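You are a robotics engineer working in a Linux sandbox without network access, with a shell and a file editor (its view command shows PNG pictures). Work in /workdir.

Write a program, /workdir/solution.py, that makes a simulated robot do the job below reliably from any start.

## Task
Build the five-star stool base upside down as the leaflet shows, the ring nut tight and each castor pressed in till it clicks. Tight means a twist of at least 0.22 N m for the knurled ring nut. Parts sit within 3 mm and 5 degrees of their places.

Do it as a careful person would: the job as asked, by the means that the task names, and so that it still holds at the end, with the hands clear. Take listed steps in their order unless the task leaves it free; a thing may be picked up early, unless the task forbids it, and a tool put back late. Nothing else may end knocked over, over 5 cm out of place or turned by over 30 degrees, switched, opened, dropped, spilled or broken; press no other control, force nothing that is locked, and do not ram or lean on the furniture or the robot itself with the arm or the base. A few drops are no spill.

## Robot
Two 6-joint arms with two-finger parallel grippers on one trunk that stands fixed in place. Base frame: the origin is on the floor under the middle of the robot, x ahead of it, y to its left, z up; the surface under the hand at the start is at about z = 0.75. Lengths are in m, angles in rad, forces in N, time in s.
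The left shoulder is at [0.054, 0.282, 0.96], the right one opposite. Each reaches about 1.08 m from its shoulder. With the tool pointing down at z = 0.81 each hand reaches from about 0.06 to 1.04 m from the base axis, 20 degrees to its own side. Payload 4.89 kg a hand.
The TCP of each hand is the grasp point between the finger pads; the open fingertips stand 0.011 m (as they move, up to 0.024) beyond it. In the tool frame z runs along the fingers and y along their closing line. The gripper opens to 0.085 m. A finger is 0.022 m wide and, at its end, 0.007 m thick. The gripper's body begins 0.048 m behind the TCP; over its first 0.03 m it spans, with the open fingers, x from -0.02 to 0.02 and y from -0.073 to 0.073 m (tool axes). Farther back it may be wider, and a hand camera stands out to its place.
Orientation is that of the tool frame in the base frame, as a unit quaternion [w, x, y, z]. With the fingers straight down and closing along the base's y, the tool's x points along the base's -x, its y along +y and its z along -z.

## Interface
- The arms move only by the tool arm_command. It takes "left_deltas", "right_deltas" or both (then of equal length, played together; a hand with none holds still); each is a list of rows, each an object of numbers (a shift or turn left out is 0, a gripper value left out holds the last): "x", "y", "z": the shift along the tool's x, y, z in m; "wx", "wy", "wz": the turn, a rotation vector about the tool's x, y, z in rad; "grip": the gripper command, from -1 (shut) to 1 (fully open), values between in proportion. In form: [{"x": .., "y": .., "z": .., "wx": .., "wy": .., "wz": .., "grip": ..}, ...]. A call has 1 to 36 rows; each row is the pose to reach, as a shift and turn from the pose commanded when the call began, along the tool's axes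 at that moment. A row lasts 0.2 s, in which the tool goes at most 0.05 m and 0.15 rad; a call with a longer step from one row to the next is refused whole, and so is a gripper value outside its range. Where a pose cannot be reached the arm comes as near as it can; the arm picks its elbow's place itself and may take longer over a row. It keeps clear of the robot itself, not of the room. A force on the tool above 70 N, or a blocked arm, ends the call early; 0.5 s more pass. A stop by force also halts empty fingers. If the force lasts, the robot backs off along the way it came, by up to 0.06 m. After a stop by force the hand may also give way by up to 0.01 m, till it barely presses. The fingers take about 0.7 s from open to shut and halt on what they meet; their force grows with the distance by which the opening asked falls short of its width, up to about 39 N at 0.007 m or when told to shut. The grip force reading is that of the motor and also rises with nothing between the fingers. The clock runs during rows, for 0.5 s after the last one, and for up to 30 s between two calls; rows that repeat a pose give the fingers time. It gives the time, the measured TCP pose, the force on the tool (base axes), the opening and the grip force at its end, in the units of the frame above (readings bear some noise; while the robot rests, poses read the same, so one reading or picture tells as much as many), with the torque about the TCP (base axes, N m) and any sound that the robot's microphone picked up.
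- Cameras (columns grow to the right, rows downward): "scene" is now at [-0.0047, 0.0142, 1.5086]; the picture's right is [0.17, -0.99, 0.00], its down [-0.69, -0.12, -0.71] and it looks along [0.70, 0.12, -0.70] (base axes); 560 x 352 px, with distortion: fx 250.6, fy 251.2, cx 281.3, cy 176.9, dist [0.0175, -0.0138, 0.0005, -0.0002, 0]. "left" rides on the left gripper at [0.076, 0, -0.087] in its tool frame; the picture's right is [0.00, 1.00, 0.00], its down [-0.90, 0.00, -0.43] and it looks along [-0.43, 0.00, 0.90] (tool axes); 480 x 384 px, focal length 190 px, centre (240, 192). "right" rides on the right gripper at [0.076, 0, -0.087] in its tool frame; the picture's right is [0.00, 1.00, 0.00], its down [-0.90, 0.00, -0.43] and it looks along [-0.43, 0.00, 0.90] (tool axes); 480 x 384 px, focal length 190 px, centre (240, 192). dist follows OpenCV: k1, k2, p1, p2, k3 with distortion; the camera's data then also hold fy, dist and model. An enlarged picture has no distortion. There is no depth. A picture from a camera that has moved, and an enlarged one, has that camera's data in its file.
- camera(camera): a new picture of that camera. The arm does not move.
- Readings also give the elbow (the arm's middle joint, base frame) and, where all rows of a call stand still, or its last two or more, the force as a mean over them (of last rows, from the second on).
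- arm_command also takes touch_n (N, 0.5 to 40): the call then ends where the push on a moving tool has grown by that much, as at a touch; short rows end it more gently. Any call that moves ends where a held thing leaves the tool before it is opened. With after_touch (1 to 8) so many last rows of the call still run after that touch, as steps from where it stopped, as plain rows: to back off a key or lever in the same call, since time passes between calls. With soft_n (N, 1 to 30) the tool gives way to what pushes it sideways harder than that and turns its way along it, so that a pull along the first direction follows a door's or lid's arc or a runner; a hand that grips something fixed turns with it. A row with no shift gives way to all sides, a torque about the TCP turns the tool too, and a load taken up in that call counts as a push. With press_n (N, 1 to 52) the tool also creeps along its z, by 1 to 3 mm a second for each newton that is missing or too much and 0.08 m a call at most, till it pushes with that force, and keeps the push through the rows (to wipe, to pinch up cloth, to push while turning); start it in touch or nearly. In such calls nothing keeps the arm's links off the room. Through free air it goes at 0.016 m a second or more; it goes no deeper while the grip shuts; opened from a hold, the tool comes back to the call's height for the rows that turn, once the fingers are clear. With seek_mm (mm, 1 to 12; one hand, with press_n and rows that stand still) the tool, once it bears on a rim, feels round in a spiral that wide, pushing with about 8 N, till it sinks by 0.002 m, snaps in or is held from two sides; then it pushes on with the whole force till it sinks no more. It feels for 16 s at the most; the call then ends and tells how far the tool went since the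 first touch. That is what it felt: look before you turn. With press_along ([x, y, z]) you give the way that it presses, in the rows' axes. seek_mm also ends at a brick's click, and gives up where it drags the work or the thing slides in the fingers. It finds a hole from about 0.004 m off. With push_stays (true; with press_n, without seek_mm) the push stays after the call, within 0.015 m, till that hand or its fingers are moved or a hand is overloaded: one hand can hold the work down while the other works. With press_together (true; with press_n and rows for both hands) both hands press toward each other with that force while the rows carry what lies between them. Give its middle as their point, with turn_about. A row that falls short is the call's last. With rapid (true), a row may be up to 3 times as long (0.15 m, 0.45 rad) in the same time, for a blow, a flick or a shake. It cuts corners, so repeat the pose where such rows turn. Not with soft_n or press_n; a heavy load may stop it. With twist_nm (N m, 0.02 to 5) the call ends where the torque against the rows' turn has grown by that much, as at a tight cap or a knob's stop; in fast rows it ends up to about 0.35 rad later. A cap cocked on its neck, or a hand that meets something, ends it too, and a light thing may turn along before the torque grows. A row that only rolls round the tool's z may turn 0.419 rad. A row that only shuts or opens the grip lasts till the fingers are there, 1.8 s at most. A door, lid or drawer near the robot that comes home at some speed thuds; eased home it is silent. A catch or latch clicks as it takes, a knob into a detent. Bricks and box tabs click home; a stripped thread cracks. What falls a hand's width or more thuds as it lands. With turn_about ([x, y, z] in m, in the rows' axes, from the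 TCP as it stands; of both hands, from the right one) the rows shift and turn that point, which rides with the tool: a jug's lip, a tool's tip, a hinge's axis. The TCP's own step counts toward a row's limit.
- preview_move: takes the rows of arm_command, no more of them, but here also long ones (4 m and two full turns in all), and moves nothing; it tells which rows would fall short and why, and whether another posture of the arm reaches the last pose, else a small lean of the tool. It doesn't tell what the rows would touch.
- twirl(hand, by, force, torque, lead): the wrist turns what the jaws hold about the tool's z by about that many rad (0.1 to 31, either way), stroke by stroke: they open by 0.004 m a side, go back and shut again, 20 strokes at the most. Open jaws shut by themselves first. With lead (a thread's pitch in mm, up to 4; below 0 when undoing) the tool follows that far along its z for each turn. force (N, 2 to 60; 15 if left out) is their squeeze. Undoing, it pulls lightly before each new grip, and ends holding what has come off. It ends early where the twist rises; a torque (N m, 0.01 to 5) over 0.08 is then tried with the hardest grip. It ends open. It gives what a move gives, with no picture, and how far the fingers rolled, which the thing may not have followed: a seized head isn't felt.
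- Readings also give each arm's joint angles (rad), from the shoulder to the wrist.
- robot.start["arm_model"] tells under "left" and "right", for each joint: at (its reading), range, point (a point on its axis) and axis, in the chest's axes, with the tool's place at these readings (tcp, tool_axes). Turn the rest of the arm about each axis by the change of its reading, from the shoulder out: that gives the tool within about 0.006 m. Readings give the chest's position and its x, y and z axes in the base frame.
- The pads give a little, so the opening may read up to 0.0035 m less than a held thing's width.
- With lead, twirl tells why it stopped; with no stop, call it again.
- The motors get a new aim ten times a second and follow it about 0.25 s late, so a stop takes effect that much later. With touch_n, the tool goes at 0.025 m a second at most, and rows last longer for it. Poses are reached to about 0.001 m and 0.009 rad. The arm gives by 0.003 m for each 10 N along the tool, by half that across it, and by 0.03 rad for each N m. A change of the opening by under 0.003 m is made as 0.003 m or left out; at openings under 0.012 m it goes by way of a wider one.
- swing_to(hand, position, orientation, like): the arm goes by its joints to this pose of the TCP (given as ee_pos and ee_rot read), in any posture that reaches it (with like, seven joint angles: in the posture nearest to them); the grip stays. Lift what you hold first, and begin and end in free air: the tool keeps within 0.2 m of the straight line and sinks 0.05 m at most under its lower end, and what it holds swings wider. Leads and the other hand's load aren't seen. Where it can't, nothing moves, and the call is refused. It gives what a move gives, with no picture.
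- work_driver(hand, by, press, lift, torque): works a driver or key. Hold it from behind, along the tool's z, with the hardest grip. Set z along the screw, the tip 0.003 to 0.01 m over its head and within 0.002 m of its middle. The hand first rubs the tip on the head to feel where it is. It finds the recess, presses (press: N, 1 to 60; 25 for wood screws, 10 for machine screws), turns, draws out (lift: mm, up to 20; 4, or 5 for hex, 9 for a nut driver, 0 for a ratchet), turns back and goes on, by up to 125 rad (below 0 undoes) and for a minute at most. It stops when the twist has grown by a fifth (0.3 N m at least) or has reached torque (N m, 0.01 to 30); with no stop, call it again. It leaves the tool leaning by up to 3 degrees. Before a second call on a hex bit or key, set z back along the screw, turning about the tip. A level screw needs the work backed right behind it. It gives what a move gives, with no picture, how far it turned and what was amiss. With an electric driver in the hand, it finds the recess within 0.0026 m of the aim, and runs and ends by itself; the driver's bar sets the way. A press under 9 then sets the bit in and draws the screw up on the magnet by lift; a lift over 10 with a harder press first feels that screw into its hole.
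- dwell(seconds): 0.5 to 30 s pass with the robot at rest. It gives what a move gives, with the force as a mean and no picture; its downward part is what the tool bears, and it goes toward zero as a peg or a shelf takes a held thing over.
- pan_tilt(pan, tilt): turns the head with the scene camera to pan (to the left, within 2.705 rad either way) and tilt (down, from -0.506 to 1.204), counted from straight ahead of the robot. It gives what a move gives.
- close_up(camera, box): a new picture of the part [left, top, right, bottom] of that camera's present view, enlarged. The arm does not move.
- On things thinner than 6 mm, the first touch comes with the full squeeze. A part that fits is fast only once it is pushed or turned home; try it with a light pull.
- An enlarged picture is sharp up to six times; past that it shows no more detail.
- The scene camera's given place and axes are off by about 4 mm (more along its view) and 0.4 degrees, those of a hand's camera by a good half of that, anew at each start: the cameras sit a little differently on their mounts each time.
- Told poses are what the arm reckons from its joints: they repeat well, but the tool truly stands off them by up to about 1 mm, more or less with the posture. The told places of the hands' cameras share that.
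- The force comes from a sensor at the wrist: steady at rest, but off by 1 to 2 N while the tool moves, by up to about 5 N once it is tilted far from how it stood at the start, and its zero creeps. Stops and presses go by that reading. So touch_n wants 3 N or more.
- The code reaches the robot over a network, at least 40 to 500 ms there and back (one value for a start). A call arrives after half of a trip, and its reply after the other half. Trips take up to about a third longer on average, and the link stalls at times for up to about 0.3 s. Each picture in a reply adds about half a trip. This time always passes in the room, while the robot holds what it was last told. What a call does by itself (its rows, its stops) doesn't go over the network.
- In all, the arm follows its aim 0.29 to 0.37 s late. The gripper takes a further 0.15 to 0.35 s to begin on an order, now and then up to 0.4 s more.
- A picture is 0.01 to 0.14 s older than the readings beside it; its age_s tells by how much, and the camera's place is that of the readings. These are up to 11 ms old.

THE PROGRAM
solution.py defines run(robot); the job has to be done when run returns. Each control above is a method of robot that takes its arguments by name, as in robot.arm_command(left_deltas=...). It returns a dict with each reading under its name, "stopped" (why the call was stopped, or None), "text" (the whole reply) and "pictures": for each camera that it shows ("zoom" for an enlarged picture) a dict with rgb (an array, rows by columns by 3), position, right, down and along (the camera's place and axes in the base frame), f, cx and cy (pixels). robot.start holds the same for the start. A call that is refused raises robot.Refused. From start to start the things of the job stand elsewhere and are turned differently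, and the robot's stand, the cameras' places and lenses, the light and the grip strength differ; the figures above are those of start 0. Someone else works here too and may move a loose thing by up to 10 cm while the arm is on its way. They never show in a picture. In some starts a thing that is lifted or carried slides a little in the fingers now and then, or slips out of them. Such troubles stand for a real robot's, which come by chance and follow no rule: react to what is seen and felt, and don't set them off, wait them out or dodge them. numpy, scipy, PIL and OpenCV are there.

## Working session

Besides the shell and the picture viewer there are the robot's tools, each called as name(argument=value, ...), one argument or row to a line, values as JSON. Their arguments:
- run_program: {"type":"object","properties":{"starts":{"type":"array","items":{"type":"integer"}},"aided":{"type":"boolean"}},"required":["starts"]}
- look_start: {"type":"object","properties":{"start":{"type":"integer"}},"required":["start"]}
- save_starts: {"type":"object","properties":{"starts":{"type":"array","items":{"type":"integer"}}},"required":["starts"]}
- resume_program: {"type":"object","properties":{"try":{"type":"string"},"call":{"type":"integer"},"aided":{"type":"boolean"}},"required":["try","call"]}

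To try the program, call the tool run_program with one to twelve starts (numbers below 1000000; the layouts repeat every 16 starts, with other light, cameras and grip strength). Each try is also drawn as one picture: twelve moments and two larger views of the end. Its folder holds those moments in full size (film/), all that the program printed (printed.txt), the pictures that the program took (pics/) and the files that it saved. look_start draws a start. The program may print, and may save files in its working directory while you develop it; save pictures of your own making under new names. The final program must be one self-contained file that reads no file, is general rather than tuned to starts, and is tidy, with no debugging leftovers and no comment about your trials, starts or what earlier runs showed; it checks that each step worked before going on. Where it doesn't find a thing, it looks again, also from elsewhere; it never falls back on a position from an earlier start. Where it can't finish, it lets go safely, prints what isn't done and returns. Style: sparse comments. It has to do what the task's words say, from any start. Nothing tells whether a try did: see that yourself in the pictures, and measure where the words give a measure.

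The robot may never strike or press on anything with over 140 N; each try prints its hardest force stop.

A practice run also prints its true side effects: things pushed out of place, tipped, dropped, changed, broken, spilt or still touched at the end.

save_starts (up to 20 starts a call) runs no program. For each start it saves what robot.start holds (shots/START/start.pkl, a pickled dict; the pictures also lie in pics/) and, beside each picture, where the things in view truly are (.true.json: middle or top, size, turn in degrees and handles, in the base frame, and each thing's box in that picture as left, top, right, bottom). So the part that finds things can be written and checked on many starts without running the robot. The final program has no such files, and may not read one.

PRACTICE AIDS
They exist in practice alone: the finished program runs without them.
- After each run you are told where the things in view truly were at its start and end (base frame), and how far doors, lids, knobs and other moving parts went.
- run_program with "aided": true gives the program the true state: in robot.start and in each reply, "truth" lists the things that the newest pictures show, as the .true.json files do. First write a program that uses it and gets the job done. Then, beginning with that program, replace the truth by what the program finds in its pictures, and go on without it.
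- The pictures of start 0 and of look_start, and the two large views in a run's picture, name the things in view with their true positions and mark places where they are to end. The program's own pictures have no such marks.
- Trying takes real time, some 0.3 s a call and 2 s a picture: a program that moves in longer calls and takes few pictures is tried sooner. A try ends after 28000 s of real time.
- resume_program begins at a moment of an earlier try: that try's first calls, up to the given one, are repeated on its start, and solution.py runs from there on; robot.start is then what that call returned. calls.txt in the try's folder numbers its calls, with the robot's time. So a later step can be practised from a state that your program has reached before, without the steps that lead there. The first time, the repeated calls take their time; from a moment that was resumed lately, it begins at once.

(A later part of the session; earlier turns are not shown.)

```bash
cd /workdir && cat why.sh; ls; ls dev; ./why.sh 021 3 170 | head -90
```

```text
#!/bin/bash
# why.sh RUN [lines before]
for d in runs/$1*; do echo "== $d"; grep -v "see#.* leg .*tilt 0.0$\|still pressing" $d/log.txt | grep -B${2:-3} SETBACK | cut -c1-${3:-260}; done
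build.py
cands.py
dev
held.py
pics
runs
shots
solution.py
src
src_019
start0
stats.py
tools_truth.py
why.sh
P1.pkl
P2.pkl
P3.pkl
base.py
cp.py
dimfit.py
dry.py
e1.py
ed.py
f1.py
f2.py
f3.py
f4.py
f5.py
f6.py
found
full.py
hooks.py
mounts.pkl
off.py
p1.py
p2.py
p3.py
p4.py
rec.py
s1.py
s2.py
s3.py
s4.py
s5.py
sheet.py
shots.py
show.py
sol.py
surv.py
t1.py
t2.py
t3.py
t4.py
t5.py
t6.py
t7.py
t8.py
t9.py
v0.py
v1.py
v2.py
== runs/021_start20
[176 t312 c67]   off [-2.    1.   45.52] [-0.4  -0.18 -0.  ]
[178 t314 c67]   see#72 retaining plate 0.89 moved [ 0.15 -0.09  0.19] [-0.03  0.14  0.  ] at [723.48 215.48 818.39] tilt 0.17
[178 t314 c67]   see#73 hub 0.41 moved [0.35 0.04 0.01] [ 0.   -0.   -0.09] at [723.46 215.33 748.49] tilt 0.0
[178 t314 c67] SETBACK the hub is not where it was
== runs/021_start22
[392 t674 c77] carry castor left cost 0.22 [ 671.99 -123.3   817.22] to seat [783.15 402.66 767.28] tilts 0.0 0.0
[395 t680 c77]   grip 48.8 49 [ 0.4 -0.7 -0.3]
[397 t684 c77]    STOP arm_command stopped in row 9 (left hand): the held thing left the tool; the commanded pose is now the measured one
[397 t684 c77] SETBACK the way was not clear, or the part slipped
== runs/021_start24
[380 t679 c74]   off [ 14.01 -11.48  32.69] [  0.08 -16.83  -0.  ]
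[382 t681 c74]   see#142 castor 0.67 moved [-1.3  -0.66 -2.89] [-2.    1.36 -2.47] at [792.57 463.4  787.86] tilt 2.23
[382 t681 c74]   see#143 sleeve 0.53 moved [-6.16  3.73  0.  ] [-0. -0.  0.] at [788.16 469.55 763.18] tilt 0.0
[382 t681 c74] SETBACK the sleeve is not where it was
== runs/021_start49
== runs/021_start50
== runs/021_start51
[294 t581 c69]   down [ 0.04 -0.17 12.74] [-0.6 -0.6  2. ]
[297 t584 c69]   see#117 sleeve 0.4 moved [-0.37  4.21 -0.01] [ 0.  0. -0.] at [923.05 230.24 762.44] tilt 0.0
[297 t584 c70]   see#118 sleeve 0.47 moved [ 3.66  1.85 -5.27] [6.91 2.97 2.06] at [926.27 229.67 757.31] tilt 7.52
[297 t584 c70] SETBACK a sleeve is not in its seat
--
[359 t680 c80]   down [ 0.59 -0.02  4.03] [ 0.6 -0.2  1.8]
[362 t683 c80]   see#148 sleeve 0.96 moved [-0.03  0.32  0.26] [0. 0. 0.] at [567.33 121.46 762.35] tilt 0.0
[362 t683 c81]   see#149 sleeve 0.96 moved [ 0.16 -0.25  1.53] [-0.  0.  0.] at [567.52 120.89 763.63] tilt 0.0
[362 t683 c81] SETBACK a sleeve was not found
--
[409 t756 c101]   see#176 sleeve 0.5 moved [-0.4  -5.74  0.14] [ -0.95 -15.97   0.95] at [863.09 956.25 759.31] tilt 85.76
[409 t756 c101]   cand 2 sleeve [931. 943. 760.] 78 0.49
[410 t756 c102]   see#177 sleeve 0.64 moved [-4.48  2.95 -0.02] [ 7.81 -7.12 -8.82] at [926.6  961.06 758.67] tilt 84.89
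[410 t756 c102] SETBACK no way to take a sleeve
--
[438 t824 c113]   see#191 sleeve 0.63 moved [-1.32  9.9  16.03] [ 2.69 15.13  6.7 ] at [962.23 117.69 837.54] tilt 48.3
[438 t824 c113] carry sleeve left cost 7.17 [973.19 120.03 847.52] to spot [679.78 381.42 757.85] tilts 21.7 10.0
[441 t832 c113]   grip 0.0 23 [-0.4  0.5  0.7]
[441 t832 c113] SETBACK the fingers missed a sleeve
== runs/021_start58
== runs/021_start59
[87 t185 c51]   grip 28.3 28.3 [0.1 0.9 0.6]
[89 t188 c51]    STOP arm_command stopped in row 4 (left hand): the held thing left the tool; the commanded pose is now the measured one
[89 t188 c51]    EXTRA arm_command {'heard': 'thud'}
[89 t188 c51] SETBACK the way was not clear, or the part slipped
--
[193 t391 c71]    STOP arm_command stopped in row 1 (left hand): TOUCH
[193 t391 c71]   down [-0.42  0.89 22.94] [-0.7 -0.2 -0.1]
[196 t394 c72]   see#69 leg 0.85 moved [-1.59  1.55 15.4 ] [-4.09 -9.08 -0.08] at [731.42 229.94 784.44] tilt 9.96
[196 t394 c72] SETBACK a leg is not in its seat
--
[355 t698 c84]   down [-0.08  0.07 13.78] [-1.1  0.2 -0.3]
[358 t701 c84]   see#128 sleeve 0.42 moved [ 1.83  2.82 -0.  ] [-0. -0. -0.] at [930.24 228.26 762.59] tilt 0.0
[358 t701 c84]   see#129 sleeve 0.43 moved [-3.58  1.46  4.29] [ 0.   -0.    4.54] at [924.83 226.9  766.88] tilt 0.0
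[358 t701 c84] SETBACK a sleeve is not in its seat
--
[501 t952 c101]   press 32 [-2.35 -4.34 -9.21] [-6.8  9.5 31.4]
[502 t954 c101]   press 38 [-2.06 -4.55 -9.1 ] [-5.7 11.6 37.7]
[503 t956 c101]   press 44 [ -2.38  -5.47 -10.4 ] [-4.2 13.5 40.2]
[505 t960 c101] SETBACK a castor did not click
[509 t969 c102]   star 0.74 [-0.47 -0.81  0.  ] 0.0
[526 t998 c103]   see#184 castor 0.16 moved [-8.94  1.22  1.16] [ -0.     0.   -11.47] at [775.34 424.92 769.65] tilt 0.0
[526 t998 c103] SETBACK a castor is not in its seat
```

```bash
cd /workdir && cat dev/cp.py dev/t3.py dev/show.py; cat dev/s1.py | head -60; cat dev/dry.py
```

```text
from rec import *
import sol
def job_at(r,call):
    d=rundir(r);s=int(d.split('start')[-1])
    k=max(c for c in (int(f.split('cp')[-1][:-4]) for f in glob.glob(d+'/cp*.pkl')) if c<=call)
    state=pickle.load(open(f'{d}/cp{k}.pkl','rb'))
    job=Job(types.SimpleNamespace(start=pickle.load(open(f'/workdir/shots/{s%16}/start.pkl','rb'))));T=job.bench.things
    for n,p,s,extra in state['things']: T.append(Thing(SH[n],p));vars(T[-1]).update(extra)
    for t,(n,p,s,_) in zip(T,state['things']): t.seat=s and Seat(None if s[0] is None else T[s[0]],next((p for p in SEATS[t.shape][1] if np.allclose(p,s[1])),s[1]))
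    for h,s,q in zip(job.hands,state['hands'],state['poses']):
        h.mount,h.cast,h.calibrated,h.camera=s[:4];h.pose,h.parked=q
    job.planner.site=state['site']
    return job
def pic_view(r,n,hand):
    f=glob.glob(rundir(r)+f'/pics/{n:03d}_*.png')[0];J=json.load(open(f[:-3]+'json'))
    v=View(dict(J,rgb=np.array(Image.open(f).convert('RGB'))),hand)
    v.screens=[(Gripper(OPEN),v.told@inv(hand.camera))]
    return v
def wides(r): return [(int(f.split('/')[-1][:3]),f.split('_')[-1][:-4]) for f,J in index(r) if 'zoom' not in f and '/000' not in f]
from cp import *
import re,multiprocessing as mp
def cases(r):
    cur=None;C=[]
    for l in open(rundir(r)+'/log.txt'):
        m=re.search(r'carry (.*) (left|right) cost.* to (seat|spot).*tilts (\S+) (\S+)',l)
        if m: cur=[m[1],round(float(m[5])),[]];C.append(cur);continue
        if re.search('enter|SETBACK|  lay',l): cur=None
        m=re.search(r'see#(\d+) (.*?) (\d\.\d+) moved',l)
        if m and cur and m[2]==cur[0]: cur[2].append(int(m[1]))
    return [c for c in C if c[0] in('sleeve','castor') and len(c[2])>1]
def one(r):
    A=records(r);out=[];N=0
    for name,tilt,ks in cases(r):
        sh=SH[name];res=[];hold0=None
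        for k in ks:
            R=A[k];v=view_of(r,R);tool=v.screens[0][1]
            if hold0 is None: hold0=hold=inv(tool)@R['before']
            if norm(apply(hold0,sh.middle))>50: break
            b=Bench();b.things=[Thing(s,p) for s,p in v.screens[1:]];t=Thing(sh,tool@hold);v.hand.load=t;v.hand.pose=tool
            m=b.match(t,v,FREE);hold=inv(tool)@m.pose
            res.append((k,m,hold,inv(tool)@R['pose'],R['score']))
        if len(res)<2: continue
        N+=1
        ang=lambda a,b:norm(bend(a[:3,2],b[:3,2]))/DEG
        if max(ang(x[2],res[0][2]) for x in res)>3.5 or max(ang(x[2],x[3]) for x in res)>5 or min(x[1].score for x in res)<.68:
            out.append(f'{r} {name} {tilt}: '+' | '.join(f'#{k} {m.score:.2f}/{m.weight:.0f} {ang(h,hold0):.0f} (was {s:.2f} {ang(o,hold0):.0f})' for k,m,h,o,s in res))
    return '\n'.join(out+[f'{r} n={N}'])
if __name__=='__main__':
    cv2.setNumThreads(1)
    for o in mp.Pool(2).imap(one,[d.split('/')[-1] for a in sys.argv[1:] for d in sorted(glob.glob(f'/workdir/runs/{a}*'))]):
        o='\n'.join(l for l in o.split('\n') if ' n=' not in l)
        if o: print(o.replace('_start','/'),flush=True)
from cp import *
ims=[]
for a in sys.argv[1:]:
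    r,ks=a.split(':')
    r=r.replace('/','_start')
    for k in map(int,ks.split(',')):
        R=records(r)[k];v=view_of(r,R);ims.append(overlay(v,[(SH[R['shape']],R['pose'])],text=f"{k} {R['shape']} {R['score']:.2f}"))
sheet(ims,'/workdir/pics/a.png',3,1)
from off import *
import sol, multiprocessing as mp, os
os.chdir('/workdir'); sys.path.insert(0,'/workdir'); from tools_truth import things as truth
def setup(s,rnd):
    S=[x for x in pickle.load(open(glob.glob(f'/workdir/runs/01[45]_start{s}/shots.pkl')[0],'rb')) if x['round']==rnd]
    job=Job(types.SimpleNamespace(start=pickle.load(open(f'/workdir/shots/{s%16}/start.pkl','rb'))))
    V=[View(x,job.left if x['hand']=='left' else job.right) for x in S]
    W=[v for v,x in zip(V,S) if x['name']=='wide'];T=[v for v,x in zip(V,S) if x['name']=='tile']
    for v in W:v.hand.cast=v.cast()
    M=pickle.load(open('/workdir/dev/mounts.pkl','rb'))
    for h in job.hands:h.mount=M[s,h.name]
    job.overview=lambda:(W,T);job.planner.due=CASTOR
    import copy
    def look(p,h):
        v=max([v for v in T+W if v.hand is h],key=lambda v:v.merit(p.mean(0),CASTOR));v.gradient,v.noise;v=copy.copy(v);v.screens=[(Gripper(OPEN),v.told@inv(h.camera))];return v
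    for h in job.hands:h.look=lambda p,h=h:look(p,h)
    return job,W,T
NAMES={'slotted hub':HUB,'aluminium leg':LEG,'nylon sleeve':SLEEVE,'retaining plate':PLATE,'push-in castor':CASTOR}
def one(a):
    s,rnd=a;job,W,T=setup(s,rnd);L=[]
    sol.log=lambda *a:L.append(a[1:])
    t=time.process_time()
    try: job.survey(KIT)
    except Setback as e: L.append(('ERR',str(e)))
    t=time.process_time()-t;b=job.bench
    out=f'{s}/{rnd} {t:.0f}s '+' '.join(f'{sh.name}:{len(b.all(sh))}' for sh,n in [*KIT.items(),(LEG_BOARD,1),(CASTOR_BOARD,1),(LEAFLET,1)] if len(b.all(sh))!=n)
    out+=' | '+' '.join(f'{a[-1]}' for a in L if len(a)>3 and ('board' in a[1] or 'leaf' in a[1]))
    for sh in KIT: out+=f' | {sh.name[:3]} '+' '.join(f'{a[-1]:.2f}'[1:]+(f'/{a[-2]}' if a[-2] not in(0,90) else '') for a in L if len(a)>3 and a[1]==sh.name)
    for tr in truth(s%16):
        sh=NAMES[tr['name']];c=np.array(tr['centre'])*1000
        if not b.all(sh):continue
        m=min(b.all(sh),key=lambda x:norm(x.middle-c));P=apply(m.pose,sh.edges[:,:3])
        mid=apply(m.pose,(sh.edges[:,:3].min(0)+sh.edges[:,:3].max(0))/2);tl=tilt_of(m.pose)/DEG
        if norm(mid-c)>13 or abs(tl-tr['tilt'])>12: out+=f"\n     BAD {sh.name} true {c} tilt {tr['tilt']} got {mid.round()} {tl:.0f}"
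    pickle.dump([(x.shape.name,x.pose) for x in b.things],open(f'/workdir/dev/found/{s}_{rnd}.pkl','wb'))
    return out
if __name__=='__main__':
    os.makedirs('/workdir/dev/found',exist_ok=True)
    cv2.setNumThreads(1)
    A=[(int(a.split('/')[0]),int((a+'/0').split('/')[1])) for a in sys.argv[1:]] or [(s,0) for s in range(16,32)]
    for o in mp.Pool(2).imap(one,A): print(o,flush=True)
from off import *
import sol, multiprocessing as mp
SH={s.name:s for s in (*KIT,LEAFLET,LEG_BOARD,CASTOR_BOARD)}
class Dry(Job):
    def survey(self,c): pass
    def check_star(self): pass
    def let_go(self): pass
    def tighten(self,t): t.home=True
    def regrip(self,t):
        t.pose=trailing(t,t.pose); t.home=True; self.left.parked,self.right.parked=False,True
    def carry(self,things):
        t0=time.process_time()
        p=require(self.planner.plan(things),f'no way {things[0].shape.name} '+' '.join(f'{t.middle.round()}/{tilt_of(t.pose)/DEG:.0f}' for t in things));t=p.thing
        tl=tilt_of(t.pose)/DEG
        if not p.seat and t.shape is not HUB or p.cost>5.5 or VERB: self.out.append(f"{t.shape.name[:4]}{t.middle[:2].round()}/{tl:.0f} {p.hand.name[0]} c{p.cost:.1f} {180-tilt_of(t.pose@p.grip.pose)/DEG:.0f}>{180-tilt_of(p.goal@p.grip.pose)/DEG:.0f} {'seat' if p.seat else 'SPOT'}{p.goal[:2,3].round()}/{tilt_of(p.goal)/DEG:.0f} {time.process_time()-t0:.0f}s")
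        t.pose=p.goal
        for h in self.hands: h.parked=h is not p.hand
        if p.seat: t.seat=p.seat;t.home=t.shape not in(NUT,CASTOR)
        elif t.shape is HUB: t.seat,t.home=Seat(None,p.goal),True
def one(s):
    job=Dry(types.SimpleNamespace(start=pickle.load(open(f'/workdir/shots/{s%16}/start.pkl','rb')),Refused=KeyError));job.out=[]
    sol.log=lambda *a:job.out.append('!!'+str(a[1])) if a[0]=='SETBACK' else None
    sol.print=lambda *a:None
    job.bench.things=[Thing(SH[n],p) for n,p in pickle.load(open(f'found/{s}_0.pkl','rb'))]
    job.left.calibrated=True
    job.build()
    return f'{s} lacking {[job.lacking(k) for k in KIT]}\n   '+'\n   '.join(job.out[:14])
VERB=False
if __name__=='__main__':
    for o in mp.Pool(2).imap(one,[int(a) for a in sys.argv[1:]] or range(16,32)): print(o,flush=True)
```

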